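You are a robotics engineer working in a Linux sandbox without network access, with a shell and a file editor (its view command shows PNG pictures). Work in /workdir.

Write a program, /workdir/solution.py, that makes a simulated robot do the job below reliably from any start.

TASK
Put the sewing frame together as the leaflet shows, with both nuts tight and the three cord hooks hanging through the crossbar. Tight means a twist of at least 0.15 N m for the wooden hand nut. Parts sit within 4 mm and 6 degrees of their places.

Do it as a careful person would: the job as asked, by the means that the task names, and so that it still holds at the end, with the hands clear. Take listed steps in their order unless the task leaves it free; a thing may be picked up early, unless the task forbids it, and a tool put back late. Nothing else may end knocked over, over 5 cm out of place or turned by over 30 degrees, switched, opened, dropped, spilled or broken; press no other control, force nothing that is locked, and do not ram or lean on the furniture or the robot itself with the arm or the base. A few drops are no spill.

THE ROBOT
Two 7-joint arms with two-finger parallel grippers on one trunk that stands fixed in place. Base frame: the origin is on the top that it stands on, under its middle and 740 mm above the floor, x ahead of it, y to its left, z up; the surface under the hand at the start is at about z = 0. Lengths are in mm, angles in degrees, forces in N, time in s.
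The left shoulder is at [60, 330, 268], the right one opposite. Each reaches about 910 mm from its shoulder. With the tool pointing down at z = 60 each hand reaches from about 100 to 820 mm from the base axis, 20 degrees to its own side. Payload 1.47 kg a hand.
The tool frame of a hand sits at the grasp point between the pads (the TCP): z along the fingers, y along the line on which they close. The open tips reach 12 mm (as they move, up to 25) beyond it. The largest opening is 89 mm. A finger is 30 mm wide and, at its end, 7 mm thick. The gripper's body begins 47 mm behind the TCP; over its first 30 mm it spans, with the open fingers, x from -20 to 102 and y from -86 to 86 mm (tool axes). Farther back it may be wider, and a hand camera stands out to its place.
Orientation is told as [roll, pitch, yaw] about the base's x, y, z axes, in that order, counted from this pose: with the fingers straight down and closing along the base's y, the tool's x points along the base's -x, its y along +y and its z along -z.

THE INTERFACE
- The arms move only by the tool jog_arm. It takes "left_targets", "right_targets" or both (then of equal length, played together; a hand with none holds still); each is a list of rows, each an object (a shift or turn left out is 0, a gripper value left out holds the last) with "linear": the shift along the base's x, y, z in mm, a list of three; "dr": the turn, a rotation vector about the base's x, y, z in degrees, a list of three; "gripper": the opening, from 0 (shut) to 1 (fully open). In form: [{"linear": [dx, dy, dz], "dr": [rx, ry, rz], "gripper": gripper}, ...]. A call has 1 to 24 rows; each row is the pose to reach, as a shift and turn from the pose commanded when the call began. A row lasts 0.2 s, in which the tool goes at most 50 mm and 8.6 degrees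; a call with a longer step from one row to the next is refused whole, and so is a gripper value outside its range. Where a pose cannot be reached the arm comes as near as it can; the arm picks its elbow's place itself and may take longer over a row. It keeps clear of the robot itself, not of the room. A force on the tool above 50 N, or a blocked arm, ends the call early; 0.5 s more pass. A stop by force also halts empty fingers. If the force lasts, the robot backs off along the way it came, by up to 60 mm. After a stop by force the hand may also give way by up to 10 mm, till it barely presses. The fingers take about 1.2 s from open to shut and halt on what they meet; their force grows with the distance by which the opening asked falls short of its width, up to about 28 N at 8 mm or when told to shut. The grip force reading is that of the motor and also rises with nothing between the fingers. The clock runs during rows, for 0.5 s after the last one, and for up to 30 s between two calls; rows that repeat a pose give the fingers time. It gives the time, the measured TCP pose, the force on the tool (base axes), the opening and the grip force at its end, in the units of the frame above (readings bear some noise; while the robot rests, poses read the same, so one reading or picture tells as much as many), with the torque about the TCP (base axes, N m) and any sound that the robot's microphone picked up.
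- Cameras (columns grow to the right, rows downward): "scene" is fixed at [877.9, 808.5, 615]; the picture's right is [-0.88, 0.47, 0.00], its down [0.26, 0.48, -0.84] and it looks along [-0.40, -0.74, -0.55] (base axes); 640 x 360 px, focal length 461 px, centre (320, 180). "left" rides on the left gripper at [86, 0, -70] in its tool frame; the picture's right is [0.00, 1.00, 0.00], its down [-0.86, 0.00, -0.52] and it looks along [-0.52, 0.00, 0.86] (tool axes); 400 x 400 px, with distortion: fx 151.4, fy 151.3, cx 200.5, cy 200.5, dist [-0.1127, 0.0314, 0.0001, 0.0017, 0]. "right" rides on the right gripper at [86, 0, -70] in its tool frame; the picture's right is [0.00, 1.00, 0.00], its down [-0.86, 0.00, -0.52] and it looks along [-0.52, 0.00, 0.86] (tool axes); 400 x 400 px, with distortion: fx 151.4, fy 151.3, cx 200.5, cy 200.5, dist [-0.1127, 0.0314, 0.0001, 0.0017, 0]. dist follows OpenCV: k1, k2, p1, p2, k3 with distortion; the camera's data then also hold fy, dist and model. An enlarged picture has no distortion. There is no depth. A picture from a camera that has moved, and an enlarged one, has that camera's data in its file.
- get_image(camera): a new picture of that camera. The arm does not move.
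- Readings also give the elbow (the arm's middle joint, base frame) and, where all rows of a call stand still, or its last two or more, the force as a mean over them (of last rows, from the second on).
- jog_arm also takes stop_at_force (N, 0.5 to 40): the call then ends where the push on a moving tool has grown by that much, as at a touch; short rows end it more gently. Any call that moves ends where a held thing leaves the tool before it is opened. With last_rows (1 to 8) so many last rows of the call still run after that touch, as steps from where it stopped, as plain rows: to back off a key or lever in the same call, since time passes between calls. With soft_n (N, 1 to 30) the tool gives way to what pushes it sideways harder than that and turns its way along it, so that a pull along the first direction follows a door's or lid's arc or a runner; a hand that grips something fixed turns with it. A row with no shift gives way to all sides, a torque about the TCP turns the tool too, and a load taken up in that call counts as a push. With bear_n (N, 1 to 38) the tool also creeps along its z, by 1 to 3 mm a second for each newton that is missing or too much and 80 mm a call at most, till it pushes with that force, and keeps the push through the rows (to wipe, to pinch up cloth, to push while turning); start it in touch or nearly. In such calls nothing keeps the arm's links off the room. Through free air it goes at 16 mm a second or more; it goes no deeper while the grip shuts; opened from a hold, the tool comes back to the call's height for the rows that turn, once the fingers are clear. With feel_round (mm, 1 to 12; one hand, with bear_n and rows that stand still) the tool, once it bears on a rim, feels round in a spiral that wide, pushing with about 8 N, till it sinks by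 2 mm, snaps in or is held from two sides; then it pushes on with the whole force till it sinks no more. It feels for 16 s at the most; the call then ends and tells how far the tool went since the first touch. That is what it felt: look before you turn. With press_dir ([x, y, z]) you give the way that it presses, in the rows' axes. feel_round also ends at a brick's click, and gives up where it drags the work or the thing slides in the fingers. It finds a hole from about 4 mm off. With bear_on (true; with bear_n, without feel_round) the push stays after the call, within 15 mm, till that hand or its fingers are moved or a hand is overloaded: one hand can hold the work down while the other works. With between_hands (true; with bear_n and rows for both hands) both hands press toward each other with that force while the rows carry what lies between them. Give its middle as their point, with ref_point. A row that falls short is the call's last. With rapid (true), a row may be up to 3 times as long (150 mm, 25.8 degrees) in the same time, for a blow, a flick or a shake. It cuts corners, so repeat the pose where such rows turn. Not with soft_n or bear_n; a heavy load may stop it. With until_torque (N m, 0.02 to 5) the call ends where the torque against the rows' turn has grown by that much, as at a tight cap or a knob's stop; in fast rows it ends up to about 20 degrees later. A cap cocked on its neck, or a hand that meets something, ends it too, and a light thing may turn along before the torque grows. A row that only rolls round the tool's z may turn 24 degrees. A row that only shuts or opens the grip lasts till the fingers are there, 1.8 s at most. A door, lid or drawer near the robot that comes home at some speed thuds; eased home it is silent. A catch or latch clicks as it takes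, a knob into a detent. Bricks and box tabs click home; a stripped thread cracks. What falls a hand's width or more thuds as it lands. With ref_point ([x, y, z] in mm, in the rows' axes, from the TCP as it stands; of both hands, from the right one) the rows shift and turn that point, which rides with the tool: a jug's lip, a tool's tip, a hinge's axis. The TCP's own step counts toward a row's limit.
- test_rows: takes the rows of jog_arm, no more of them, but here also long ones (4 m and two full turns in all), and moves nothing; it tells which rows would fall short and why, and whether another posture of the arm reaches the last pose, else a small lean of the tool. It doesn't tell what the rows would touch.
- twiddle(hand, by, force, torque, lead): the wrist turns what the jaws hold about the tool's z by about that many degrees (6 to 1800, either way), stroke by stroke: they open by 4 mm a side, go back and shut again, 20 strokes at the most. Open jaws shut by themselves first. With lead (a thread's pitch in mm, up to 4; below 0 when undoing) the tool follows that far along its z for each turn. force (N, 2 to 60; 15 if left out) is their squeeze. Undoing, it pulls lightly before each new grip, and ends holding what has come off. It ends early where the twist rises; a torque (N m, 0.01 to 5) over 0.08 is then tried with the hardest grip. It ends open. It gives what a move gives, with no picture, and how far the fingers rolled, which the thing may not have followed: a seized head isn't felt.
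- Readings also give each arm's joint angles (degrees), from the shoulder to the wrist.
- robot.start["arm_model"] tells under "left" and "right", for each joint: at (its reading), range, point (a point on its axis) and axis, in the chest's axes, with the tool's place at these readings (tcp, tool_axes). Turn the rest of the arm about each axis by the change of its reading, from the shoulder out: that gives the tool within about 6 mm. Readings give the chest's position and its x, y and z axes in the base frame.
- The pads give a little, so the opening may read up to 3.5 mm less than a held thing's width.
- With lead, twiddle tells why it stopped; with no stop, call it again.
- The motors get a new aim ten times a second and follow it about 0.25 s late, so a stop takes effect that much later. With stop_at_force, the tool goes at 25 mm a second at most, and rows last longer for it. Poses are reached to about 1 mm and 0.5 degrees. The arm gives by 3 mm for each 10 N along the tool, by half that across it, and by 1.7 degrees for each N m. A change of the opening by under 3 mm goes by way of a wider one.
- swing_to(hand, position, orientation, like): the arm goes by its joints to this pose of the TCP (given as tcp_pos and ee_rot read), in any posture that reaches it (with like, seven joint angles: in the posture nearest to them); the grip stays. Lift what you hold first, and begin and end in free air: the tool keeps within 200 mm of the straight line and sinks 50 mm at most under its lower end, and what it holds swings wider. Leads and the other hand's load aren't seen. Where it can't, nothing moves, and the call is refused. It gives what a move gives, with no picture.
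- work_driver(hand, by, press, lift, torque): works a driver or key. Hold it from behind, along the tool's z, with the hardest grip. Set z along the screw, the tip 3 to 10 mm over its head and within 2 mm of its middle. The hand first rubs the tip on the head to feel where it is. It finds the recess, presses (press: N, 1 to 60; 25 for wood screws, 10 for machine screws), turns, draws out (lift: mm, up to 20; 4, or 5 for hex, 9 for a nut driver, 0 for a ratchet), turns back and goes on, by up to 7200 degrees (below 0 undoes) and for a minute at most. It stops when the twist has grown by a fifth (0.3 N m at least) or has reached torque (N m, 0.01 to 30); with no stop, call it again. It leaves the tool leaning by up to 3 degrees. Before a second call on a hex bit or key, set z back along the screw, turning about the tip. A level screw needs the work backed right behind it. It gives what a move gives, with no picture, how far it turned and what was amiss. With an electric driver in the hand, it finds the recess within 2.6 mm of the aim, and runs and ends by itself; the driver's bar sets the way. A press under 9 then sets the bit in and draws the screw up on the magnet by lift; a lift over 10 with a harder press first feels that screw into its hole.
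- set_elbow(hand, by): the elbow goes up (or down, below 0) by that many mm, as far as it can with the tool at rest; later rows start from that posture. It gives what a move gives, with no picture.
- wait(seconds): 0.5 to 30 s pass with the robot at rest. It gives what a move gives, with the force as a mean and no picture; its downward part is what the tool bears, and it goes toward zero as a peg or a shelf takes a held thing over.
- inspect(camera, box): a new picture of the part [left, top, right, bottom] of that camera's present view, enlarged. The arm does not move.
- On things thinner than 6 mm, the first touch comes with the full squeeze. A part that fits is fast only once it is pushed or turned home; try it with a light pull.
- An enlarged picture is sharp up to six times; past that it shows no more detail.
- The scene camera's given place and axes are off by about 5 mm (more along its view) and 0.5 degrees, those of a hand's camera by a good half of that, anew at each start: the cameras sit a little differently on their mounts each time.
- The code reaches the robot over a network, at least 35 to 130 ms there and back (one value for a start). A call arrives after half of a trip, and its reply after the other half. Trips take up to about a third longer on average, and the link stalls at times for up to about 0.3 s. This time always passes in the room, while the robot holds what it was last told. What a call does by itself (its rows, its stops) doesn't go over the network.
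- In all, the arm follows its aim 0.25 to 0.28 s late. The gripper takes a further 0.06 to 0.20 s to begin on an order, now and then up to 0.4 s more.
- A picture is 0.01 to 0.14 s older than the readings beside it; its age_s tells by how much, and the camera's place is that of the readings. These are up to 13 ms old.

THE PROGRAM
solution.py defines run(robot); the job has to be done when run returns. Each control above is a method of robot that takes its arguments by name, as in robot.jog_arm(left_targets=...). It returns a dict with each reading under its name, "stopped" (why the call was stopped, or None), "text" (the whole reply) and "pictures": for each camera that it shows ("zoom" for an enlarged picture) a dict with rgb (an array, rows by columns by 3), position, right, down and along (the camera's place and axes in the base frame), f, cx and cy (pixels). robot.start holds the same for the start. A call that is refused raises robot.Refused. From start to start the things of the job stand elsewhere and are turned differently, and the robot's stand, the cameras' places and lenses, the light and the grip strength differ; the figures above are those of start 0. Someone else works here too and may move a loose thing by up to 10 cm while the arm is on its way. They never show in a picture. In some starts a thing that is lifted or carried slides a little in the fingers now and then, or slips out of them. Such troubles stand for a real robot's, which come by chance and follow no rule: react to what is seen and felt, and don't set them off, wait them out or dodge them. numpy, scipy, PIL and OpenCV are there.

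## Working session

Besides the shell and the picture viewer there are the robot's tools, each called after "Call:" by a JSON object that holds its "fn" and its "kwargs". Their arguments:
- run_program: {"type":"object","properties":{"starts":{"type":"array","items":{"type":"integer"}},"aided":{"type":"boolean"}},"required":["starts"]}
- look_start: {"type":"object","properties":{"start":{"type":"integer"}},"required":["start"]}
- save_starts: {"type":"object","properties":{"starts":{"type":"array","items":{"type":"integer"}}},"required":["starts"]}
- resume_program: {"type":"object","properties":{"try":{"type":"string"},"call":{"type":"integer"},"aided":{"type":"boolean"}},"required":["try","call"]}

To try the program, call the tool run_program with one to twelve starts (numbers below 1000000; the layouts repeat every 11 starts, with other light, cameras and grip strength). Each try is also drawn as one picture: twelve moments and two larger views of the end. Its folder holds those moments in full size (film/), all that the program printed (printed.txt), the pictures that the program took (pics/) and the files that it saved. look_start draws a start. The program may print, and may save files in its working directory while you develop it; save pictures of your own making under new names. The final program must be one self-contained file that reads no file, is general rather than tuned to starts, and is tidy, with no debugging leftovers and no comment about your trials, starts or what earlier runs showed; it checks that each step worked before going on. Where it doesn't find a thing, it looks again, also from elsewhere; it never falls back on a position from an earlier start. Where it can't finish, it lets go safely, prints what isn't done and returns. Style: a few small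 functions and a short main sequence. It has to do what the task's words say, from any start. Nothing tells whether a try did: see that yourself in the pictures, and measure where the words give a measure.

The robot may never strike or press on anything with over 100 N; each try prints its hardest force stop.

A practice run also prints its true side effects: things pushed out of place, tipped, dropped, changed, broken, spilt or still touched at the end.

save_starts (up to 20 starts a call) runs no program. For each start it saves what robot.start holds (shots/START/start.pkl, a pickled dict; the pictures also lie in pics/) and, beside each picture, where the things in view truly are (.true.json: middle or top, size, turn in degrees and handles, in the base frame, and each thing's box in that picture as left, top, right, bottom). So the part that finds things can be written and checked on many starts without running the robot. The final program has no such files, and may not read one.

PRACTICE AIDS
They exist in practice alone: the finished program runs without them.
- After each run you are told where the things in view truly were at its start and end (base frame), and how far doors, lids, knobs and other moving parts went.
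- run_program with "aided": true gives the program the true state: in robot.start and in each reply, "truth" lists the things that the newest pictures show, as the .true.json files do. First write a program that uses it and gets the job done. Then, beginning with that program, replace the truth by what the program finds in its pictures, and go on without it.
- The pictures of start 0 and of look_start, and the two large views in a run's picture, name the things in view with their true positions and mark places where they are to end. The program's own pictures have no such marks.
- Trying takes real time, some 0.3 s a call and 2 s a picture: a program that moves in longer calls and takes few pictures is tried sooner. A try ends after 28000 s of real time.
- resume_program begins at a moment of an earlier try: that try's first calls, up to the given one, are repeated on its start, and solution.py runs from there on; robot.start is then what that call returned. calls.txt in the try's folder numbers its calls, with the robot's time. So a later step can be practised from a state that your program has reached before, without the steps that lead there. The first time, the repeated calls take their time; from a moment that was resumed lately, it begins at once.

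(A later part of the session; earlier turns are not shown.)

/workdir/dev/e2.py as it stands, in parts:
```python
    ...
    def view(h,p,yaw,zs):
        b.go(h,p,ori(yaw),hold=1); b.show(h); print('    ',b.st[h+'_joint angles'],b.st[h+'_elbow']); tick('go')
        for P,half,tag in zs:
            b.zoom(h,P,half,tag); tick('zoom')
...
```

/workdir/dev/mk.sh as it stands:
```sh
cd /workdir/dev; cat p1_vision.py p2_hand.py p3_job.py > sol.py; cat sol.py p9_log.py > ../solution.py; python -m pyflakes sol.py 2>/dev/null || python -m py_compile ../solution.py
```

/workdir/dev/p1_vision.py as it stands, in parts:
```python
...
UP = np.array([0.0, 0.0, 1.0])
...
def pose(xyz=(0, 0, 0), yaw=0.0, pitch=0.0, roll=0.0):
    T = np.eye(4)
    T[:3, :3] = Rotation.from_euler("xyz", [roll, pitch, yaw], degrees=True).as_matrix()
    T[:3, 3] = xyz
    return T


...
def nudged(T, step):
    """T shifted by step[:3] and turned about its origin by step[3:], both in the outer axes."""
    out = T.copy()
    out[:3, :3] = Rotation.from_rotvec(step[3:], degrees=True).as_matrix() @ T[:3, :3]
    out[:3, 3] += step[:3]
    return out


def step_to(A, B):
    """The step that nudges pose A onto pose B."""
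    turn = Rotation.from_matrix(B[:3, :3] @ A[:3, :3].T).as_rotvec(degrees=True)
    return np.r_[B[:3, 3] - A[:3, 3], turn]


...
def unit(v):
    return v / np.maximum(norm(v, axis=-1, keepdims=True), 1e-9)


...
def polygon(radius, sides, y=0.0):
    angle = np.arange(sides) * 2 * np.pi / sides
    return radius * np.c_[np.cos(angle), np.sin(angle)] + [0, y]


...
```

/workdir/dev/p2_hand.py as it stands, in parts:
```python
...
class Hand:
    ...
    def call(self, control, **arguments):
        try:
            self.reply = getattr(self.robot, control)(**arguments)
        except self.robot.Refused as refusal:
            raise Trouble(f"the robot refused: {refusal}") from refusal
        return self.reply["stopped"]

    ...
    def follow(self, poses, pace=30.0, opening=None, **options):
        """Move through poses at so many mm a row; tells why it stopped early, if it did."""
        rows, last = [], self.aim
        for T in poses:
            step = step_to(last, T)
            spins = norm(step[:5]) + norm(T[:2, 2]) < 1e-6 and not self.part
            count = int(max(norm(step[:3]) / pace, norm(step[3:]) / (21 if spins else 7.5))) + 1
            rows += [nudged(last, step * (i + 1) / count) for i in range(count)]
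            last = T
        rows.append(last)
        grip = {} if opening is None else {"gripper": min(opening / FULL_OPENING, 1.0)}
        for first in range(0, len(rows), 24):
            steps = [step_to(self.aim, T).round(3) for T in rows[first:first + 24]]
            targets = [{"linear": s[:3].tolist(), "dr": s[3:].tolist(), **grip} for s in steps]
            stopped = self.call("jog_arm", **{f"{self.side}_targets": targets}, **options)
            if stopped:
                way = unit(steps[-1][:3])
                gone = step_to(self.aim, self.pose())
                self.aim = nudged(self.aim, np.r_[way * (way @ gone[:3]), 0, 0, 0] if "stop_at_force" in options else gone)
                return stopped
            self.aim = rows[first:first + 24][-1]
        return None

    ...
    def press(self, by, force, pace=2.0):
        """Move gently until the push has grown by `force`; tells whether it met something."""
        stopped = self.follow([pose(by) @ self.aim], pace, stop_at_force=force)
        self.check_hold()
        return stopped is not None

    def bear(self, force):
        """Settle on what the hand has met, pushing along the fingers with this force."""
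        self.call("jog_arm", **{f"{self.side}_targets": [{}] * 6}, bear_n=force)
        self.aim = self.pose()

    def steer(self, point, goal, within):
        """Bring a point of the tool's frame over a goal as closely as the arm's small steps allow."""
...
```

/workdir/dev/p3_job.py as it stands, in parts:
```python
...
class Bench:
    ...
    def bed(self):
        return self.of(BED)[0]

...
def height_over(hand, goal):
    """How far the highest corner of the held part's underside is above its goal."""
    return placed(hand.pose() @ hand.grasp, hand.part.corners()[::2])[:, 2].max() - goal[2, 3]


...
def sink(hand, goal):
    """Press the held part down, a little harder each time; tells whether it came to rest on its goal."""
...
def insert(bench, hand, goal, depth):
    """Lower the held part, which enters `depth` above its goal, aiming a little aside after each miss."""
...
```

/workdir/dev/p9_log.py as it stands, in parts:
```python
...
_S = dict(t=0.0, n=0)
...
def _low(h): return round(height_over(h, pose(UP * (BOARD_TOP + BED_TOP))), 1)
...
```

```bash
cd /workdir/dev; cat p3_job.py
```

```text
# ---------------------------------------------------------------- the bench

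@dataclass(eq=False)
class Part:
    kind: Kind
    pose: np.ndarray
    seated: bool = False
    lost: bool = False
    home: np.ndarray = None     # where it was last picked up

    def corners(self):
        return box(self.kind.size)

    def filling(self):
        size = np.array(self.kind.size)
        ticks = [np.linspace(low, low + 1, int(length / 15) + 2) for low, length in zip((-0.5, -0.5, 0), size)]
        return np.array(list(product(*ticks))) * size

    def heights(self, points, margin):
        """The height of its top under each point, or 0."""
        corners = placed(self.pose, self.corners())
        flat = pose(self.pose[:3, 3], yaw_of(self.pose))
        outline, local = placed(inv(flat), corners)[:, :2], placed(inv(flat), points)[..., :2]
        over = np.all((local > outline.min(axis=0) - margin) & (local < outline.max(axis=0) + margin), axis=-1)
        return over * corners[:, 2].max()


COUNTS = {BED: 1, BAR: 1, RACK: 1, STAND: 1, STRIP: 1, COLLAR: 2, NUT: 2}


def detect(view, kind, z, centre, half, guesses=()):
    """Scores and poses of what looks like a kind of part near a point, the surest first."""
    cell = 2.5 if kind is BED else 1.5 if half > 60 else 1.0
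    around = rim(rectangle(kind.size[0] + 24, kind.size[1] + 24), BOARD_TOP - z, gap=10)[:, :3]
    turns = np.linspace(-1, 1, 7) * 300 / norm(kind.size[:2]) if kind.period else [0]
    nearby = [pose((x, y, 0), turn) for x, y, turn in product((-cell, 0, cell), (-cell, 0, cell), turns)]
    swept = [T for score, T in sweep(view, kind, z, centre, half, cell) if score > kind.least]
    found = []
    for T in [T for T in [*guesses, *swept] if has_tint(view, kind, T)][:8]:
        T = best_of([view], kind.edges, T @ np.array(nearby), 0.8)
        T = refine([view], kind.edges, T, (5, 5, 0, 0, 0, 5 if kind.period else 0), (1.5, 0.7, 0.4))
        red, green, _ = view.sample(view.project(placed(T, around))).T
        unseen = 1 - view.shows(placed(T, kind.top[:, :3])).mean()
        if agreement([view], kind.edges, T) > 0.55:
            found.append((match([view], kind.edges, [T], 0.4)[0] + 0.2 * np.mean(green > red) - 0.25 * unseen, T))
    return sorted(found, key=lambda f: -f[0])


class Bench:
    """The two hands and what is known of the things before them."""

    def __init__(self, robot):
        self.hands = [Hand(robot, side) for side in ("left", "right")]
        self.parts, self.active = [], None

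    def of(self, kind, seated=None):
        return [p for p in self.parts if p.kind is kind and seated in (None, p.seated)]

    @property
    def bed(self):
        return self.of(BED)[0]

    def lift_needed(self, hand, T, margin, opening=None, ignoring=None):
        """How far a hand at pose T would have to rise to stand above everything near it."""
        points = placed(T, hand.outline(opening))
        tops = [p.heights(points, margin) for p in self.parts if p not in (hand.part, ignoring) and not p.lost]
        return (np.max([*tops, np.zeros(len(points))], axis=0) - points[:, 2]).max()

    def travel(self, hand, goal, opening=None):
        """Take a hand to a pose, over everything on the way."""
        self.use(hand)
        start = hand.aim
        step = step_to(start, goal)
        step[5] += 360 * round((180 + wrapped(yaw_of(goal) - 180) - hand.yaw() - step[5]) / 360)
        count = int(max(norm(step[:2]) / 25, abs(step[5]) / 7)) + 1
        way = [nudged(start, step * i / count) for i in range(count)] + [goal]
        if count > 1:
            gap = 35 if hand.part else 15
            floor = 50 + gap - min(placed(T, hand.outline())[:, 2].min() - T[2, 3] for T in (start, goal))
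            z = np.array([max(T[2, 3] + max(self.lift_needed(hand, T, 20, FULL_OPENING) + gap, 0), floor) for T in way])
            apart = abs(np.subtract.outer(range(count + 1), range(count + 1)))
            way = [raised(T, top - T[2, 3]) for T, top in zip(way, (z - 20 * np.maximum(apart - 1, 0)).max(axis=1))]
        hand.go(*way, goal, pace=35, opening=opening)

    def hover(self, hand, goal, opening=None):
        """Take a hand to a pose, or as far above it as it takes to stay clear."""
        self.travel(hand, raised(goal, max(self.lift_needed(hand, goal, 15, FULL_OPENING) + 12, 0)), opening)

    def use(self, hand):
        """Only one hand at a time is over the work."""
        if self.active is not hand:
            self.park()
            self.active = hand

    def park(self):
        hand = self.active
        if hand:
            self.travel(hand, tool_pose((390, 400 * hand.sign, 340), 180))
            hand.swing(hand.pose()[:3, 3])
            self.active = None

    def get_ready(self):
        for hand in self.hands:
            hand.rise(360)
        for hand in sorted(self.hands, key=lambda h: -h.sign * h.aim[1, 3]):
            hand.swing((420, 330 * hand.sign, 360))

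    def is_vacant(self, part, T):
        """Whether a part could stand at pose T without being inside another."""
        spine = placed(T, [(0, y * part.kind.size[1], part.kind.size[2] / 2) for y in (-0.3, 0, 0.3)])
        others = [p for p in self.parts if p is not part and not p.lost and p.kind.holds is not part.kind
                  and all(hand.part is not p for hand in self.hands)]
        return part.seated or part.kind is BED or not any((p.heights(spine, 5) > T[2, 3] + 3).any() for p in others)

    def survey(self):
        """Find every part, looking from further places while some are missing."""
        for x, y, z in [(420, 330, 360), (470, 190, 340), (400, 230, 330), (500, 400, 300)]:
            views = []
            for hand in self.hands:
                hand.go(tool_pose((x, y * hand.sign, z), 180))
                for centre in [(450, hand.sign * 110, 20), (450, hand.sign * 370, 20)]:
                    view = hand.look(placed(pose(centre), box((340, 400, 0))), 0)
                    views.append((hand, view, centre))
            for kind in COUNTS:
                self.enlist(kind, views)
            missing = [kind.name for kind, count in COUNTS.items() if len(self.of(kind)) < count]
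            if not missing:
                return
        raise Trouble("not found: " + ", ".join(missing))

    def enlist(self, kind, views):
        """Enter the parts of a kind that the views show and that enlarged pictures bear out."""
        count = COUNTS[kind]
        if len(self.of(kind)) == count:
            return
        found = [(*f, hand) for hand, view, centre in views for f in detect(view, kind, kind.rest, centre, 250)]
        for _, T, hand in sorted(found, key=lambda f: -f[0])[:2 * count + 4]:
            part = Part(kind, T)
            if len(self.of(kind)) < count and self.is_vacant(part, T) and self.sight(hand, part, 20):
                base = pose(part.pose[:3, 3], wrapped(yaw_of(part.pose), 180))
                contents = [Part(kind.holds, base @ pose((0, y, kind.holds.rest - kind.rest))) for y in kind.holes]
                if sum(self.sight(hand, content, 10) for content in contents) >= len(contents) / 2:
                    self.parts += [part, *contents]

    def look(self, hand, part, points, margin):
        """An enlarged picture of points on a part, with what is known to stand in the way."""
        view = hand.look(points, margin)
        for holder in self.hands:
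            if holder.part:
                holder.part.pose = holder.pose() @ holder.grasp
        view.solids = [solid for each in self.hands for solid in each.solids()]
        view.solids += [(p.pose, corners) for p in self.parts if p is not part and not p.lost for corners in p.kind.solid]
        view.own = part.kind.solid if part.kind.hidden else []
        return view

    def sight(self, hand, part, within):
        """Look for a part near where it was; tells whether it was seen, and notes its pose."""
        kind, T = part.kind, part.pose
        view = self.look(hand, part, placed(T, part.corners()), within + 5)
        found = [F for score, F in detect(view, kind, T[2, 3], T[:3, 3], within + norm(kind.size[:2]) / 2 + 8, [T])
                 if score > 0.45 and norm(F[:2, 3] - T[:2, 3]) < 1.5 * within and self.is_vacant(part, F)]
        if not found:
            return False
        F = found[0] @ pose(yaw=kind.period * round(wrapped(yaw_of(T) - yaw_of(found[0])) / kind.period)
                            if kind.period else yaw_of(T) - yaw_of(found[0]))
        self.note(part, F)
        return True

    def note(self, part, T):
        """Enter a part's new pose; what is built on the bed goes along with it."""
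        for other in self.parts:
            if part.kind is BED and other.seated:
                other.pose = T @ inv(part.pose) @ other.pose
        part.pose, part.lost = T, False

    def locate(self, hand, part, yaw=180.0, height=70.0):
        """Measure a part's pose from above it, searching for it if it is not where it was."""
        for _ in range(3):
            if not part.lost:
                self.hover(hand, tool_pose(placed(part.pose, UP * (part.kind.size[2] + height)), yaw))
                if self.sight(hand, part, 15):
                    return
            self.search(hand, part)
        raise Trouble(f"the {part.kind.name} cannot be made out")

    def search(self, hand, part):
        """Find a part that was moved or dropped: on the board, on the table or on the bed."""
        kind, last, part.lost = part.kind, part.pose[:2, 3], True
        levels = [kind.rest] if kind is BED else {kind.rest, 0, BOARD_TOP, BOARD_TOP + BED_TOP}
        for aside in [(0, 0), (60, -70), (-30, 70), (0, -220), (0, 220)]:
            centre = np.r_[last + aside, BOARD_TOP]
            self.hover(hand, tool_pose(hand.within_reach(centre + UP * 270), 180))
            view = self.look(hand, part, placed(pose(centre), box((240, 240, 0)) * (1.6 if kind is BED else 1)), 40)
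            found = [f for z in levels for f in detect(view, kind, z, centre, 200) if self.is_vacant(part, f[1])]
            for _, T in sorted(found, key=lambda f: -f[0])[:3]:
                if self.pin_down(hand, part, T):
                    return
        raise Trouble(f"the {kind.name} is nowhere to be seen")

    def pin_down(self, hand, part, T):
        """Measure height and tilt of a part that seems to be at pose T, from two sides."""
        kind, views = part.kind, []
        for yaw in (135, 225):
            self.hover(hand, tool_pose(hand.within_reach(placed(T, UP * kind.size[2]) + UP * 110), yaw))
            views.append(self.look(hand, part, placed(T, part.corners()), 30))
        if kind is not BED:
            T = best_of(views, kind.edges, [pose(shift) @ T for shift in product(range(-12, 13, 2), repeat=3)], 1.0)
            T = refine(views, kind.edges, T, (5, 5, 5, 3, 3, 5 if kind.period else 0))
        if match(views, kind.edges, [T], 0.4)[0] < 0.45 and kind is not BED or not has_tint(views[0], kind, T):
            return False
        if T[2, 2] > np.cos(np.radians(2.5)):
            T = pose(T[:3, 3], yaw_of(T))
        self.note(part, T)
        return True

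    def calibrate(self, hand):
        """Find the camera's error on its mount from views of the bed taken from three sides."""
        for _ in range(3):
            self.locate(hand, self.bed, height=170)
            views, row = [], placed(self.bed.pose, (ROW_X, 0, BED_TOP))
            for yaw, height in [(90, 150), (180, 80), (270, 150), (180, 260)]:
                self.hover(hand, tool_pose(row + UP * height, yaw))
                views.append(hand.look(placed(self.bed.pose, self.bed.corners())))
                hand.carriers.append(inv(hand.reading()) @ views[-1].told)
            T = fit_mount(views, hand.mount, self.bed.pose)
            if min(agreement([view], BED.top, T) for view in views) > 0.8:
                self.bed.pose = T
                return
            hand.mount[:] = 0
        raise Trouble(f"the {hand.side} camera could not be calibrated")


def fit_mount(views, mount, bed):
    """Set `mount` so that all views agree on one pose of the bed, and give that pose."""
    def errors(values):
        mount[:] = values[:6]
        T = nudged(bed, np.r_[values[6:8], 0, 0, 0, values[8]])
        return np.concatenate([misses(view, T, t) for view, t in zip(views, traces)] + [mount / [4, 4, 4, .5, .5, .5]])

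    shifts = [pose((x, y, 0)) @ bed for x, y in product(np.arange(-15, 16, 1.5), repeat=2)]
    starts = [refine([view], BED.top, best_of([view], BED.top, shifts), (9, 9, 9, 1, 1, 2)) for view in views]
    traces = [trace(view, BED.top, T, 0.6) for view, T in zip(views, starts)]
    values = optimize.least_squares(errors, np.r_[mount, 0, 0, 0], loss="soft_l1", f_scale=0.3).x
    errors(values)
    return nudged(bed, np.r_[values[6:8], 0, 0, 0, values[8]])


# ---------------------------------------------------------------- picking up

@dataclass
class Grip:
    height: float           # of the tool's origin over the part's underside
    width: float
    turns: tuple            # of the hand against the part
    shifts: tuple = (0,)    # along the part, where its middle is crowded
    sunk: float = 0.0       # how deep the part sits in its holder


GRIPS = {STRIP: Grip(36, 12, (90, 270), (0, -25, 25, -48, 48)),
         POST: Grip(190, 12, (195, 165, 225, 135), sunk=TENON),
         COLLAR: Grip(26.5, 36, (180, 150, 210, 120, 240, 90, 270)),
         BAR: Grip(25, 26, (90, 270), (0, -25, 25)),
         NUT: Grip(28, 34, (0, 60, 120, 180, 240, 300)),
         HOOK: Grip(76, 20, (101, 259), sunk=HOOK_DROP)}


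def choose_hand(bench, part, goal):
    """The hand nearer to a part, unless only the other can also reach its place."""
    def strain(hand):
        fetch = hand.reach(placed(part.pose, UP * (part.kind.size[2] + 70)))
        return 20 * max(max(fetch, hand.reach((*goal[:2, 3], 300))) - ARM_SPAN, 0) + fetch + hand.reach(goal[:3, 3]) / 2
    return min(bench.hands, key=strain)


def ranked_grips(bench, hand, part):
    """Poses of the hand against a part and openings to come down with, those with the most room first."""
    grip = GRIPS[part.kind]

    def cost(choice):
        on_part, opening = choice
        T = part.pose @ on_part
        crowding = sum(bench.lift_needed(hand, T, margin, opening, part) > 0 for margin in (1, 3, 6, 10, 16))
        twist = abs(wrapped(yaw_of(T) - 180 - 5 * hand.sign))
        return 100 * crowding + twist + 10 * max(twist - 125, 0) + 3 * abs(on_part[1, 3]) - 15 * opening
    return sorted([(tool_pose((0, shift, grip.height), turn), grip.width + spare)
                   for shift, turn, spare in product(grip.shifts, grip.turns, (18, 10))], key=cost)


def close_on(hand, part, T, width):
    """Feel the way to pose T and shut the fingers on a part of this width; tells whether it is held."""
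    opening = hand["width"]
    if hand.press(T[:3, 3] - hand.pose()[:3, 3], 6, 4):
        return False
    hand.steer((0, 0, 0), T[:3, 3], 0.6)
    hand.set_fingers(0)
    if abs(hand["width"] - width) > 3.5:
        hand.set_fingers(opening)
        return False
    hand.part, hand.hold_width = part, hand["width"]
    hand.grasp = inv(hand.pose()) @ part.pose
    hand.grasp[1, 3] = (inv(T) @ part.pose)[1, 3]
    return True


def pick(bench, hand, part):
    """Grip a part from above, with another grip if the first one fails."""
    failures = 0
    for _ in range(5):
        bench.locate(hand, part, 180 if part.lost else yaw_of(part.pose @ ranked_grips(bench, hand, part)[0][0]))
        on_part, opening = ranked_grips(bench, hand, part)[failures]
        before, T = part.pose, part.pose @ on_part
        clear = max(placed(before, part.corners())[:, 2].max() + TIP + 4 - T[2, 3], 5)
        bench.travel(hand, raised(T, clear), opening)
        if bench.sight(hand, part, 10) and norm(step_to(before, part.pose)) < 4:
            if close_on(hand, part, part.pose @ on_part, GRIPS[part.kind].width):
                part.home = part.pose
                return draw_out(hand)
            failures += 1
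            hand.shift(UP * 50)
    part.lost = True
    raise Trouble(f"the {part.kind.name} could not be gripped")


def draw_out(hand):
    """Lift the held part out of its stand or rack, easing it free where it catches."""
    start, sunk = hand.aim, GRIPS[hand.part.kind].sunk
    for aside in [(0, 0), (0, 0), (1, 0), (-1, 0), (0, 2), (0, -2)]:
        if not sunk or not hand.press(start[:3, 3] + (*aside, sunk + 7) - hand.aim[:3, 3], 8, 3):
            return
        hand.press(np.r_[start[:2, 3] - hand.aim[:2, 3], -3], 8)
    hand.press(start[:3, 3] - hand.aim[:3, 3], 8)
    hand.let_go()
    raise Trouble("the part is caught in its holder")


def fit_held(views, kind, tool, grasp, slides):
    """The pose of a held part. It may have slid along the fingers, tipped between the pads or swivelled."""
    edges, pads = np.vstack([kind.edges, *kind.hidden]), tool @ pose((0, 0, 18))
    held = inv(pads) @ tool @ grasp
    degree = np.degrees(1 / norm(placed(held, box(kind.size)), axis=1).max())       # moves the far end by 1 mm
    leans = product(np.arange(-12, 12.1, 0.75), (-1.5, 0, 1.5)) if kind.hidden else [(0, 0)]
    poses = [pads @ pose(pitch=a * degree, roll=b * degree) @ pose((x, 0, z)) @ held
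             for (a, b), x, z in product(leans, (-1.5, 0, 1.5), slides)]
    fits = []
    for T in (tool @ grasp, best_of(views, edges, poses, 0.7)):
        slid = abs((inv(tool) @ T)[2, 3] - grasp[2, 3]) > 1.5
        spread = (1, 0.5, float(slid), 0.15, 1.7 * degree if kind.hidden else 0.3, 0.3 if kind.period else 0)
        T = refine(views, edges, T, spread, (1.2, 0.7, 0.4), tool)
        fits.append((match(views, edges, [T], 0.4)[0] - 0.05 * slid, T))
    return max(fits, key=lambda fit: fit[0])[1]


def swivelled(views, kind, tool, T):
    """Pose T, turned about the part's axis if its tenon or its bent wire plainly shows a turn."""
    edges = np.vstack([kind.edges, *kind.hidden])
    fits = [refine(views, edges, T @ pose(yaw=turn), (1, 0.5, 0, 0.3, 1, 3), (1.0, 0.5, 0.4), tool)
            for turn in range(-24, 25, 6)]
    return max([T, *fits], key=lambda F: match(views, edges[edges[:, 2] < 17], [F], 0.25)[0] - 0.1 * (F is not T))


def measure_grasp(bench, hand, slides):
    """See how the held part sits in the fingers."""
    part, T = hand.part, hand.pose() @ hand.grasp
    views = [bench.look(hand, part, placed(T, points), 18) for points in part.kind.details or [part.corners()]]
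    part.pose = fit_held(views, part.kind, hand.pose(), hand.grasp, slides)
    if part.kind.hidden:
        part.pose = swivelled(views, part.kind, hand.pose(), part.pose)
    hand.grasp = inv(hand.pose()) @ part.pose


# ---------------------------------------------------------------- putting in place

@dataclass
class Place:
    kind: Kind
    y: float                # along the bed's row of holes
    z: float                # of the part's underside, over the bed's underside
    depth: float            # how far the part goes down once it has entered
    part: Part = None       # what has been put there ...
    seat: np.ndarray = None     # ... and the pose at which it is to sit
    done: bool = False


POST_FOOT = BED_TOP - TENON
COLLAR_SEAT = POST_FOOT + SHOULDER
BAR_SEAT = COLLAR_SEAT + COLLAR_HEIGHT
NUT_SEAT = BAR_SEAT + BAR_HEIGHT
POST_TOP = POST_FOOT + POST_LENGTH
THREAD = 9.5            # a nut meets the thread this far above its seat
SNUG_TORQUE = 0.32      # N m: twice what the leaflet asks, yet less than would turn the bed


def leaflet_steps():
    pair = (POST_Y, -POST_Y)
    return [Place(STRIP, 0, BED_TOP - GROOVE_DEPTH, GROOVE_DEPTH),
            *[Place(POST, y, POST_FOOT, TENON) for y in pair],
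            *[Place(COLLAR, y, COLLAR_SEAT, POST_TOP - COLLAR_SEAT) for y in pair],
            Place(BAR, 0, BAR_SEAT, POST_TOP - BAR_SEAT),
            *[Place(NUT, y, NUT_SEAT, POST_TOP - NUT_SEAT) for y in pair[::-1]],
            *[Place(HOOK, y, NUT_SEAT - HOOK_DROP, HOOK_DROP) for y in (-SLOT_Y, 0, SLOT_Y)]]


def planned(bench, place):
    return bench.bed.pose @ pose((ROW_X, place.y, place.z))


def held_at(hand, T):
    """The hand's pose that has the held part at pose T, or at a turn of it that is as good."""
    kind = hand.part.kind
    period = {POST: 90, HOOK: 360, COLLAR: 30}.get(kind, kind.period)
    poses = [T @ pose(yaw=turn) @ inv(hand.grasp) for turn in np.arange(0, 360, period)]
    return min(poses, key=lambda P: abs(wrapped(yaw_of(P) - 180)) + 0.2 * abs(wrapped(yaw_of(P) - yaw_of(hand.aim))))


def height_over(hand, goal):
    """How far the highest corner of the held part's underside is above its goal."""
    return placed(hand.pose() @ hand.grasp, hand.part.corners()[::2])[:, 2].max() - goal[2, 3]


def hold_over(bench, hand, spot, landmark):
    """Hold the part at a point of the bed's frame, and see from there where a landmark is."""
    for _ in range(3):
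        bench.hover(hand, held_at(hand, bench.bed.pose @ pose(spot)))
        if bench.sight(hand, landmark, 8):
            return
        bench.locate(hand, bench.bed, yaw_of(hand.aim), 200)
    raise Trouble(f"the {landmark.kind.name} cannot be made out")


def feel_slide(bench, hand, place):
    """Touch the bed with the held part, to feel how far it has slid along the fingers."""
    spot = np.array([-15, 0.8 * place.y, BED_TOP])
    hold_over(bench, hand, spot + UP * 40, bench.bed)
    if not hand.press(-UP * 70, 4, 4):
        raise Trouble("the bed cannot be felt")
    hand.bear(3)
    slide = height_over(hand, bench.bed.pose @ pose(spot)) - 0.0
    if abs(slide) > 2.5:
        hand.grasp = pose(UP * slide) @ hand.grasp
    hand.press(UP * 20, 15, 4)


def post_tip(bench, hand, y):
    """Where the tip of a seated upright is; it leans a little in its hole."""
    upright = bench.bed.pose @ pose((ROW_X, y, POST_FOOT))
    post = min(bench.of(POST), key=lambda p: norm(p.pose[:3, 3] - upright[:3, 3]))
    view = bench.look(hand, post, placed(upright, [UP * SHOULDER, UP * POST_LENGTH]), 16)
    leans = [upright @ pose(pitch=a, roll=b) for a, b in product(np.linspace(-1.2, 1.2, 13), repeat=2)]
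    T = refine([view], POST_TIP, best_of([view], POST_TIP, leans, 0.4), (0, 0, 0, 1, 1, 0), (0.8, 0.5, 0.4))
    return placed(T if agreement([view], POST_TIP, T) > 0.5 else upright, UP * POST_LENGTH)


def measure_place(bench, hand, place):
    """Bring the held part near its place, long parts over the plain board, and measure both afresh."""
    kind, bar, felt = place.kind, bench.of(BAR)[0], place.kind in (STRIP, POST)
    if felt:
        feel_slide(bench, hand, place)
    x, z = {STRIP: (62, 25), POST: (66, 20), BAR: (60, 25), HOOK: (62, 30)}.get(kind, (0, 45))
    hold_over(bench, hand, (ROW_X + x, place.y, place.z + place.depth + z), bar if kind is HOOK else bench.bed)
    measure_grasp(bench, hand, [0] if felt else np.arange(-8, 10.1))
    goal = planned(bench, place)
    if kind in (COLLAR, NUT):
        goal[:2, 3] = post_tip(bench, hand, place.y)[:2]
    if kind is HOOK:
        slot = placed(bar.pose, (0, place.y * np.sign(bar.pose[:3, 1] @ goal[:3, 1]), 0))
        goal = pose((*slot[:2], goal[2, 3]), yaw_of(goal) + wrapped(yaw_of(bar.pose) - yaw_of(goal), 180))
    return goal


def sink(hand, goal):
    """Press the held part down, a little harder each time; tells whether it came to rest on its goal."""
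    for force in (5, 8, 11):
        if not hand.press(-UP * (height_over(hand, goal) + 12), force, 2.5):
            return False
        if height_over(hand, goal) < 1.5:
            break
    return height_over(hand, goal) < 4


def insert(bench, hand, goal, depth):
    """Lower the held part, which enters `depth` above its goal, aiming a little aside after each miss."""
    bench.travel(hand, held_at(hand, raised(goal, depth + 16)))
    hand.steer(hand.grasp[:3, 3], goal[:3, 3] + UP * (depth + 16), 1.0)
    if hand.press(-UP * 12, 5, 3):
        return False
    for aside in [(0, 0), (0, 0), (0.9, 0), (-0.9, 0), (0, 0.9), (0, -0.9)]:
        hand.steer(hand.grasp[:3, 3], goal[:3, 3] + (*aside, depth + 4), 0.5)
        if sink(hand, goal):
            return True
        hand.press(UP * (depth + 4 - height_over(hand, goal)), 15, 4)
    return False


def put(bench, place):
    """Fetch a part for a place, unless one is in hand, and put it there."""
    hand = bench.active
    if not hand.part:
        part = min(bench.of(place.kind, seated=False),
                   key=lambda p: norm(p.pose[:2, 3] - planned(bench, place)[:2, 3]) - 1000 * p.lost)
        hand = choose_hand(bench, part, planned(bench, place))
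        pick(bench, hand, part)
    place.seat, short = measure_place(bench, hand, place), THREAD * (place.kind is NUT)
    if not insert(bench, hand, raised(place.seat, short), place.depth - short):
        raise Trouble(f"the {place.kind.name} does not go into its place")
    place.part, hand.part.pose, hand.part.seated = hand.part, raised(place.seat, short), True
    hand.let_go()


def put_back(bench, hand):
    """Set the held part down where it was picked up."""
    part = hand.part
    if not insert(bench, hand, part.home, GRIPS[part.kind].sunk):
        hand.press(-UP * 60, 5)
    hand.let_go()
    part.pose = part.home
    hand.shift(UP * 55)


def turn_back(hand, point, yaw):
    """With open fingers, stand upright at a point over the nut and turn by whole flats to near this yaw."""
    hand.aim, now = hand.pose(), hand.yaw()
    hand.go(*[tool_pose(point, turn) for turn in np.linspace(now, yaw + wrapped(now - yaw, 60), 4)])


def snug(hand):
    """Turn the nut on slowly, so that the loose bed stays put; tells whether the twist came up."""
    hand.set_fingers(0)
    rows = [{"dr": [0, 0, -0.75 * (i + 1)]} for i in range(24)]
    tight = False
    for _ in range(2):
        growth = max(SNUG_TORQUE - hand["torque"][2], 0.05)
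        tight = tight or "torque" in str(hand.call("jog_arm", **{f"{hand.side}_targets": rows}, until_torque=growth))
    hand.let_go()
    return tight


def tighten(hand, place):
    """Run the nut down its thread, half a turn at a time, until it drags; then twist it; tells if it is tight."""
    height = place.part.pose[2, 3] - place.seat[2, 3]
    for stroke in range(24):
        point = placed(place.seat, UP * (GRIPS[NUT].height + max(height - stroke * PITCH / 2, 0)))
        turn_back(hand, point, 255)
        if hand.call("twiddle", hand=hand.side, by=180, lead=PITCH, torque=0.05):
            turn_back(hand, point, 200)
            if snug(hand):
                turn_back(hand, point, 180)
                return True
    return False


def seen_at(bench, hand, place):
    """The pose of a part that was put in its place, where it may have stuck on the way; None if it is gone."""
    kind, seat = place.kind, place.seat
    views = [bench.look(hand, place.part, placed(seat, place.part.corners()), 20)]
    turns = np.arange(0, 60, 4) if kind is NUT else [0]
    fits = []
    for doubt, heights in [(0, [0]), (0.1, np.arange(3, place.depth + 3))]:
        T = best_of(views, kind.edges, [seat @ pose(UP * z, turn) for z, turn in product(heights, turns)])
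        T = refine(views, kind.edges, T, (2, 2, 0.3, 1, 1, 3 if kind.period else 0))
        fits.append((match(views, kind.edges, [T], 0.4)[0] - doubt, T))
    score, T = max(fits, key=lambda fit: fit[0])
    return T if score > 0.35 else None


def confirm(bench, hand, place):
    """Make sure that a part sits in its place, looking from other sides if need be."""
    part = place.part
    for yaw in (None, 215, 145):
        if yaw:
            bench.hover(hand, tool_pose(placed(place.seat, (30, 0, part.kind.size[2] + 70)), yaw))
        T = seen_at(bench, hand, place)
        if T is not None and T[2, 3] - place.seat[2, 3] < 2.5:
            part.pose = place.seat
            return
    part.pose, part.lost = (place.seat, True) if T is None else (T, False)
    if part.lost or part.kind is not NUT:
        part.seated, place.part = False, None
    raise Trouble(f"the {part.kind.name} does not sit in its place")


def assemble(bench, place):
    """One step of the leaflet, from where an earlier attempt has left it."""
    if not place.part:
        put(bench, place)
    elif place.kind is NUT:
        on_part, opening = ranked_grips(bench, bench.active, place.part)[0]
        bench.travel(bench.active, place.part.pose @ on_part, opening)
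    hand = bench.active
    tight = place.kind is not NUT or tighten(hand, place)
    hand.shift(UP * 55)
    confirm(bench, hand, place)
    if not tight:
        raise Trouble("the hand nut does not draw tight")
    place.done = True


def carry_out(bench, place):
    """Do a step, trying again after a mishap, and every other time with a fresh grip."""
    for attempt in range(7):
        hand = bench.active
        try:
            if attempt:
                hand.rise(hand.aim[2, 3] + 30)
            if hand.part and attempt % 2 == 0:
                put_back(bench, hand)
            return assemble(bench, place)
        except Trouble as trouble:
            print(f"Trying again: {trouble}.")
    raise Trouble(f"the {place.kind.name} could not be put in its place")


def withdraw(bench):
    """Set down whatever is still held and take the hand off the work."""
    with suppress(Trouble):
        if bench.active and bench.active.part:
            put_back(bench, bench.active)
    with suppress(Trouble):
        bench.park()


def run(robot):
    bench, places = Bench(robot), leaflet_steps()
    try:
        bench.get_ready()
        bench.survey()
        for hand in bench.hands[::-1]:
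            bench.calibrate(hand)
        for place in places:
            carry_out(bench, place)
    except Trouble as trouble:
        print(f"Giving up: {trouble}. Not done:", ", ".join(place.kind.name for place in places if not place.done))
    withdraw(bench)
```

```bash
cd /workdir/dev; cat p9_log.py; echo ------; cat p8_lab.py; echo ------; cat stl.py; echo -----; cat rep.py
```

```text
# ======== development logging
import pickle, traceback, time as _time
_L = dict(views=[], fits=[], calls=[], notes=[])
_S = dict(t=0.0, n=0)
np.set_printoptions(precision=1, suppress=True, linewidth=220)
_out = open("trace.txt", "w")
def _p(*a):
    print(f"{_S['t']:6.1f} c{_S['n']} v{len(_L['views'])}", *a, file=_out, flush=True)
def _d(T):
    e = Rotation.from_matrix(T[:3, :3]).as_euler("xyz", degrees=True)
    return f"{T[:3, 3]} rpy{e}"
_DROPS = []
def _inject(robot, name, k):
    hand = _S['bench'].active if 'bench' in _S else None
    if not (name == 'jog_arm' and hand and hand.part and _DROPS and hand.part.kind.name == _DROPS[0]): return None
    key = hand.side + '_targets'; rows = [dict(r) for r in k.get(key, [])]
    far = [i for i, r in enumerate(rows) if norm(r.get('linear', [0, 0])[:2]) > 10]
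    if 'stop_at_force' in k or not far or norm(rows[-1]['linear'][:2]) < 50: return None
    at = int(_S['rng'].integers(max(far[0] - 1, 0), len(rows) - 1))
    for r in rows[at:]: r['gripper'] = (hand['width'] + 12) / 89
    _DROPS.pop(0)
    robot.jog_arm(**{key: rows[:at + 3]})
    r = robot.jog_arm(**{key: [{'gripper': 0.0}]}); r['stopped'] = 'INJECTED: left the tool'
    return r
class _Robot:
    def __init__(s, r): s._r = r; s.start = r.start; s.Refused = r.Refused
    def __getattr__(s, name):
        def f(**k):
            try: r = _inject(s._r, name, k) or getattr(s._r, name)(**k)
            except Exception as e:
                _p("REFUSED", name, str(e)[:300]); raise
            _S['n'] += 1; _S['t'] = r.get('time', _S['t']); _S['truth'] = r.get('truth')
            if name not in ('inspect', 'get_image'):
                h = k.get('hand') or ('left' if 'left_targets' in k else 'right')
                _L['calls'].append((name, k, {a: b for a, b in r.items() if a != 'pictures'}))
                extra = {a: b for a, b in r.items() if not a.startswith(('left', 'right', 'chest', 'stopped in')) and a not in ('text', 'time', 'pictures', 'stopped', 'truth')}
                if r.get('stopped') or set(extra) - {'fingers rolled', 'strokes'} or name not in ('jog_arm', 'swing_to', 'twiddle'):
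                    _p('   .', name[:3], h[0], [b for a, b in k.items() if 'targets' not in a and a not in ('hand', 'like', 'orientation')], r[h + '_tcp_pos'], 'F', r[h + '_contact_force'], *(('T', r[h + '_torque'], 'w', r[h + '_width']) if name != 'jog_arm' else ()), '' if 'as much as was asked' in str(r.get('stopped')) else str(r.get('stopped'))[:200], extra or '')
            return r
        return f
def _wrap(owner, name, after=None, before=None):
    get = (lambda: globals()[name]) if owner is None else (lambda: getattr(owner, name))
    f = get()
    def g(*a, **k):
        if before: before(*a, **k)
        r = f(*a, **k)
        if after: after(r, *a, **k)
        return r
    if owner is None: globals()[name] = g
    else: setattr(owner, name, g)
def _view(v, hand, *a, **k):
    _L['views'].append(dict(meta={a: b for a, b in v.picture.items() if a != 'rgb'}, jpg=cv2.imencode('.jpg', v.picture['rgb'][..., ::-1], [1, 97])[1], tool=v.told @ inv(hand.carrier()), truth=_S.get('truth'),
        held=(hand.part.kind.name, hand.grasp.copy()) if hand.part else None, side=hand.side, mount=v.mount.copy(), t=_S['t'], solids=v.solids))
_wrap(Hand, 'look', _view)
_wrap(Bench, '__init__', None, lambda b, r: _S.update(bench=b))
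def _solids(v, *a): _L['views'][-1].update(solids=v.solids, own=v.own)
_wrap(Bench, 'look', _solids)
def _mark(*a, **k): _S['v0'] = len(_L['views'])
def _fit(tag, kind, T):
    _L['fits'].append((tag, kind, T.copy(), list(range(_S['v0'], len(_L['views'])))))
def _truth(part, T):
    c = placed(T, UP * part.kind.size[2] / 2)
    t = [x for x in _S.get('truth') or [] if x['name'].endswith(part.kind.name)]
    if not t: return ''
    t = min(t, key=lambda x: norm(np.array(x['centre']) - c))
    return f"TRUE-est {np.array(t['centre']) - c} yaw {t['yaw'] - 90} tilt {t.get('tilt')}"
def _sight(r, b, hand, part, within, *a):
    _p('sight' if r else 'MISS', hand.side[0], part.kind.name, within, part.pose[:3, 3], round(yaw_of(part.pose), 1)); _fit('sight' if r else 'MISS', part.kind.name, part.pose)
_wrap(Bench, 'sight', _sight, _mark)
_wrap(Bench, 'calibrate', lambda r, b, h: _p('mount', h.side, h.mount.round(2).tolist(), _d(b.bed.pose)))
def _fh(r, views, kind, *a): _S['score'] = match(views, np.vstack([kind.edges, *kind.hidden]), [r], 0.4)[0]
_wrap(None, 'fit_held', _fh)
def _mg(r, b, h, *a, **k):
    d = step_to(_S['g0'], h.grasp)
    _p('grasp', h.part.kind.name, round(_S['score'], 2), 'moved', d, 'w', h['width'], 'yaw', round(yaw_of(h.part.pose), 1), _truth(h.part, h.part.pose)); _fit('grasp', h.part.kind.name, h.part.pose)
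_wrap(None, 'measure_grasp', _mg, lambda b, h, *a, **k: (_mark(), _S.update(g0=h.grasp.copy())))
_wrap(None, 'feel_slide', lambda r, b, h, *a: _p('FELT' if abs(h.grasp[2, 3] - _S['g0'][2, 3]) > 0 else 'felt', round(h.grasp[2, 3] - _S['g0'][2, 3], 1)), lambda b, h, *a: _S.update(g0=h.grasp.copy()))
def _low(h): return round(height_over(h, pose(UP * (BOARD_TOP + BED_TOP))), 1)
_wrap(Hand, 'bear', lambda r, h, f: _p('bear', _S['low'], '->', _low(h), h['contact_force']), lambda h, f: _S.update(low=_low(h)))
_wrap(None, 'sink', lambda r, h, g, *a: _p('lowered', r, round(height_over(h, g), 1), (h.pose() @ h.grasp)[:2, 3] - g[:2, 3], 'from', _S['from']), lambda h, g: _S.update({'from': (h.pose() @ h.grasp)[:2, 3] - g[:2, 3]}))
_wrap(None, 'post_tip', lambda r, b, h, y: (_p('tip', y, 'lean', r - placed(b.bed.pose, (ROW_X, y, POST_TOP))), _fit('tip', 'tip', pose(r - UP * POST_LENGTH))), _mark)
def _seen(r, b, h, pl):
    T = pl.seat if r is None else r
    _p('seat', pl.kind.name, None if r is None else round(r[2, 3] - pl.seat[2, 3], 1), step_to(pl.seat, T), _truth(pl.part, T)); _fit('seat', pl.kind.name, T)
_wrap(None, 'seen_at', _seen, _mark)
_wrap(None, 'assemble', None, lambda b, p: _p('====', p.kind.name, p.y))
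_wrap(Bench, 'search', None, lambda b, h, p: _p('SEARCH', p.kind.name, _d(p.pose)))
_wrap(Bench, 'pin_down', lambda r, b, h, p, T: (_p('PIN', r, p.kind.name, _d(T), '->', _d(p.pose), _truth(p, p.pose)), _fit('pin', p.kind.name, p.pose if r else T)), _mark)
_wrap(None, 'put_back', None, lambda b, h: _p('PUTBACK'))
_wrap(Trouble, '__init__', None, lambda s, *a: _p('TROUBLE', *a))
_run = run
def run(robot):
    t0 = _time.process_time(); _S['rng'] = np.random.default_rng(int(robot.start['pictures']['scene']['rgb'].sum()))
    try: _run(_Robot(robot))
    except Exception: _p(traceback.format_exc()); print(traceback.format_exc()[-100:])
    _p('end cpu', _time.process_time() - t0); print('end', _S['t'])
    pickle.dump(_L, open('log.pkl', 'wb'))
------

def _lab(robot):
    bench, places = Bench(robot), leaflet_steps()
    bench.get_ready(); bench.survey()
    for hand in bench.hands[::-1]: bench.calibrate(hand)
    keep = [[], [1], [1], [0, 1, 2]][int(_S['rng'].integers(4))]
    _L['drops'] = []
    for i, place in enumerate(places[:10]):
        if i not in keep: _DROPS[:] = [place.kind.name]
        before = [p for p in bench.parts if p.lost]
        try:
            assemble(bench, place)
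            continue
        except Trouble as t:
            pass
        hand = bench.active
        try:
            hand.rise(hand.aim[2, 3] + 30)
            if hand.part: put_back(bench, hand)
            lost = [p for p in bench.parts if p.lost and p not in before]
            if _DROPS or not lost: continue
            part = lost[0]; last = part.pose
            known = [(p.kind.name, p.pose, p.seated) for p in bench.parts if not p.lost]
            centre = np.r_[last[:2, 3], BOARD_TOP]
            bench.hover(hand, tool_pose(hand.within_reach(centre + UP * 270), 180))
            v0 = len(_L['views'])
            bench.look(hand, part, placed(pose(centre), box((300, 300, 0))), 40)
            tr = robot.get_image(camera=hand.side)['truth']
            others = [placed(p.pose, UP * p.kind.size[2] / 2) for p in bench.parts if p is not part and p.kind is part.kind]
            tr = [x for x in tr if x['name'].endswith(part.kind.name) and all(norm(np.array(x['centre']) - o) > 8 for o in others)]
            t = min(tr, key=lambda x: norm(np.array(x['centre'])[:2] - last[:2, 3])) if tr else None
            _p('DROPPED', part.kind.name, last[:3, 3], t and (t['centre'], t['yaw'], t.get('tilt'), t.get('size')))
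            rec = dict(kind=part.kind.name, last=last, truth=t, known=known, v0=v0, near=[])
            _L['drops'].append(rec)
            if t:
                c = np.array(t['centre']) + _S['rng'].normal(0, 4, 3); r = max(part.kind.size) / 2
                part.pose = pose(np.array(t['centre']) - UP * part.kind.size[2] / 2)
                for yaw in (110, 180, 250):
                    bench.hover(hand, tool_pose(hand.within_reach(c + UP * (130 if c[2] < 80 else 170)), yaw))
                    rec['near'].append(len(_L['views']))
                    bench.look(hand, part, c + box((1.6 * r, 1.6 * r, 0)), 25)
            part.seated = True
        except Trouble: pass
    withdraw(bench)
_run = _lab
------
from drops import *
from multiprocessing import Pool
import time,os
cv2.setNumThreads(1)
def middle(kind,T): return placed(T,UP*kind.size[2]/2)
def settle(views, kind, T, depth=15, n=200):
    edges, half = np.vstack([kind.edges, *kind.hidden]), pose(UP * kind.size[2] / 2)
    ray, rng = unit(placed(T, half[:3, 3]) - views[0].camera()[:3, 3]), np.random.default_rng(0)
    def moved(step): return pose(ray * step[6]) @ T @ nudged(half, step[:6]) @ inv(half)
    mean, spread = np.zeros(7), np.diag(np.r_[1.5 + 0.04 * np.array(kind.size), 6, 6, 6, depth] ** 2)
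    for blur in np.geomspace(2.5, 0.6, 12):
        steps = rng.multivariate_normal(mean, spread, n); steps[n//2] = mean
        best = steps[np.argsort(-match(views, edges, [moved(s) for s in steps], blur))[:n//10]]
        mean, spread = best.mean(axis=0), 0.4 * spread + 0.6 * np.cov(best.T)
    F = refine(views, edges, moved(mean), (3, 3, 3, 2, 2, 2), (1.2, 0.7, 0.4))
    return match(views, edges, [F], 0.4)[0], F
def truthfit(i):
    d=DROPS[i]; K=KINDS[d['kind']]; t=d['truth']; views=[d['L'].view(j) for j in d['near']]
    if t['centre'][2]<0 or len(views)<3: return None
    edges=np.vstack([K.edges,*K.hidden]); tilt=t.get('tilt'); c=[]
    for az in range(0,360,5):
        for sw in ((0,90,180,270) if K in (STRIP,BAR,HOOK) else (0,)) if K is not NUT else (0,20,40):
            T=pose(t['centre'],az)@pose(pitch=tilt)@pose(yaw=sw)@pose(-UP*K.size[2]/2)
            c.append((match(views[1:2],edges,[T],1.5)[0],T))
    c.sort(key=lambda f:-f[0])
    fits=[settle(views,K,T,3) for _,T in c[:4]]
    fits=[f for f in fits if norm(middle(K,f[1])-t['centre'])<6] or fits
    return max(fits,key=lambda f:f[0])
if __name__=='__main__':
    t0=time.time()
    with Pool(2) as p: R=p.map(truthfit,range(104),1)
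    pickle.dump(R,open('truthfit.pkl','wb'))
    for i,r in enumerate(R):
        if r: d=DROPS[i]; print(f"{i} {r[0]:.2f} e{norm(middle(KINDS[d['kind']],r[1])-d['truth']['centre']):.0f} t{np.degrees(np.arccos(r[1][2,2]))-d['truth']['tilt']:.0f}",end=' | ')
    print(time.time()-t0)
-----
import sys,re,glob,numpy as np
run=int(sys.argv[1]); only=sys.argv[2:]
for d in sorted(glob.glob(f'/workdir/runs/{run:03d}_start*'),key=lambda d:int(d.split('start')[1])):
    s=d.split('start')[1]
    if only and s not in only: continue
    out=[];cur=None;odd=[];end=''
    for l in open(d+'/trace.txt'):
        l=l.rstrip()
        if '====' in l: cur=[l.split('====')[1].split()[0][:3],'',0,'']; out.append(cur)
        m=re.search(r'grasp .* ([\d.]+) moved \[(.*?)\](.*TRUE-est \[(.*?)\] yaw (\S+) tilt (\S+))?',l)
        if m:
            mv=np.array(m.group(2).split(),float); te=np.array(m.group(4).split(),float) if m.group(3) else np.zeros(3)
            if float(m.group(1))<0.42 or abs(mv[:3]).max()>2.5 or abs(mv[3:]).max()>4 or abs(te).max()>2.2: odd.append(l)
        if 'lowered False' in l: cur[3]+='F'
        if re.search(r'jog . \[(8|11)\]',l): cur[3]+='!'
        m=re.search(r'seat .*? (None|[\d.-]+) \[(.*?)\]',l)
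        if m and (m.group(1)=='None' or np.abs(np.array(m.group(2).split(),float)[:3]).max()>2.4): odd.append(l)
        if re.search('TROUBLE|FELT|MISS|SEARCH|PIN|PUTBACK|scene False|left the tool|leant|blocked|sound|REFUSED|Error',l) and not l.startswith(('<run',' '*4+'raise')): odd.append(l)
        if 'end cpu' in l: end=l.split()[0]
    print('---',s,end,' '.join(f"{a}{d}" for a,b,c,d in out))
    for l in odd[:14]: print('  ',re.sub(r' +',' ',l)[:175])
```

```bash
cd /workdir/dev; python - <<'E'
import re
def sub(f,a,b):
    s=open(f).read(); assert s.count(a)==1,(f,a,s.count(a)); open(f,'w').write(s.replace(a,b))
sub('p2_hand.py','''    def bear(self, force):
        """Settle on what the hand has met, pushing along the fingers with this force."""
        self.call("jog_arm", **{f"{self.side}_targets": [{}] * 6}, bear_n=force)
        self.aim = self.pose()

''','')
sub('p2_hand.py','''                way = unit(steps[-1][:3])
                gone = step_to(self.aim, self.pose())
                self.aim = nudged(self.aim, np.r_[way * (way @ gone[:3]), 0, 0, 0] if "stop_at_force" in options else gone)
''','''                way, gone = unit(steps[-1][:3]), step_to(self.aim, self.pose())
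                self.aim = pose(way * (way @ gone[:3])) @ self.aim if "stop_at_force" in options else self.pose()
''')
sub('p3_job.py','''    hand.bear(3)
    slide = height_over(hand, bench.bed.pose @ pose(spot)) - 0.0
    if abs(slide) > 2.5:''','''    slide = height_over(hand, bench.bed.pose @ pose(spot)) - 0.2
    if abs(slide) > 1.5:''')
sub('p3_job.py','''def sink(hand, goal):
    """Press the held part down, a little harder each time; tells whether it came to rest on its goal."""
''','''def sink(hand, goal, depth):
    """Press the held part down, harder once it has entered; tells whether it came to rest on its goal."""
    if hand.press(-UP * 9, 4, 1.2) and height_over(hand, goal) > depth - 1.5:
        return False
''')
sub('p3_job.py','''[(0, 0), (0, 0), (0.9, 0), (-0.9, 0), (0, 0.9), (0, -0.9)]:''','''[(0, 0), (0, 0), *polygon(1.3, 6)[[3, 0, 2, 5, 4, 1]], *polygon(2.25, 12)[1::2]]:''')
sub('p3_job.py','if sink(hand, goal):','if sink(hand, goal, depth):')
sub('p3_job.py','''        view.solids += [(p.pose, corners) for p in self.parts if p is not part and not p.lost for corners in p.kind.solid]
''','''        view.solids += [(p.pose, core) for p in self.parts if p is not part and not p.lost for core in p.kind.solid]
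''')
s=open('p9_log.py').read()
s=re.sub(r"def _low.*\n_wrap\(Hand, 'bear'.*\n","",s)
s=s.replace("lambda h, g: _S.update({'from'","lambda h, g, *a: _S.update({'from'")
open('p9_log.py','w').write(s)
E
grep -n "POST: Grip" p3_job.py; sh mk.sh; awk 'length>120' sol.py; cp sol.py ../solution.py; wc -l ../solution.py; python -c "import sys; sys.path.insert(0,'..'); import solution"; mkdir -p old18; cp p1_vision.py p2_hand.py p3_job.py p9_log.py sol.py old18/; df -h /workdir | tail -1
```

```text
262:         POST: Grip(190, 12, (195, 165, 225, 135), sunk=TENON),
1216 ../solution.py
/dev/vda        252G  1.9G   80G   3% /
```

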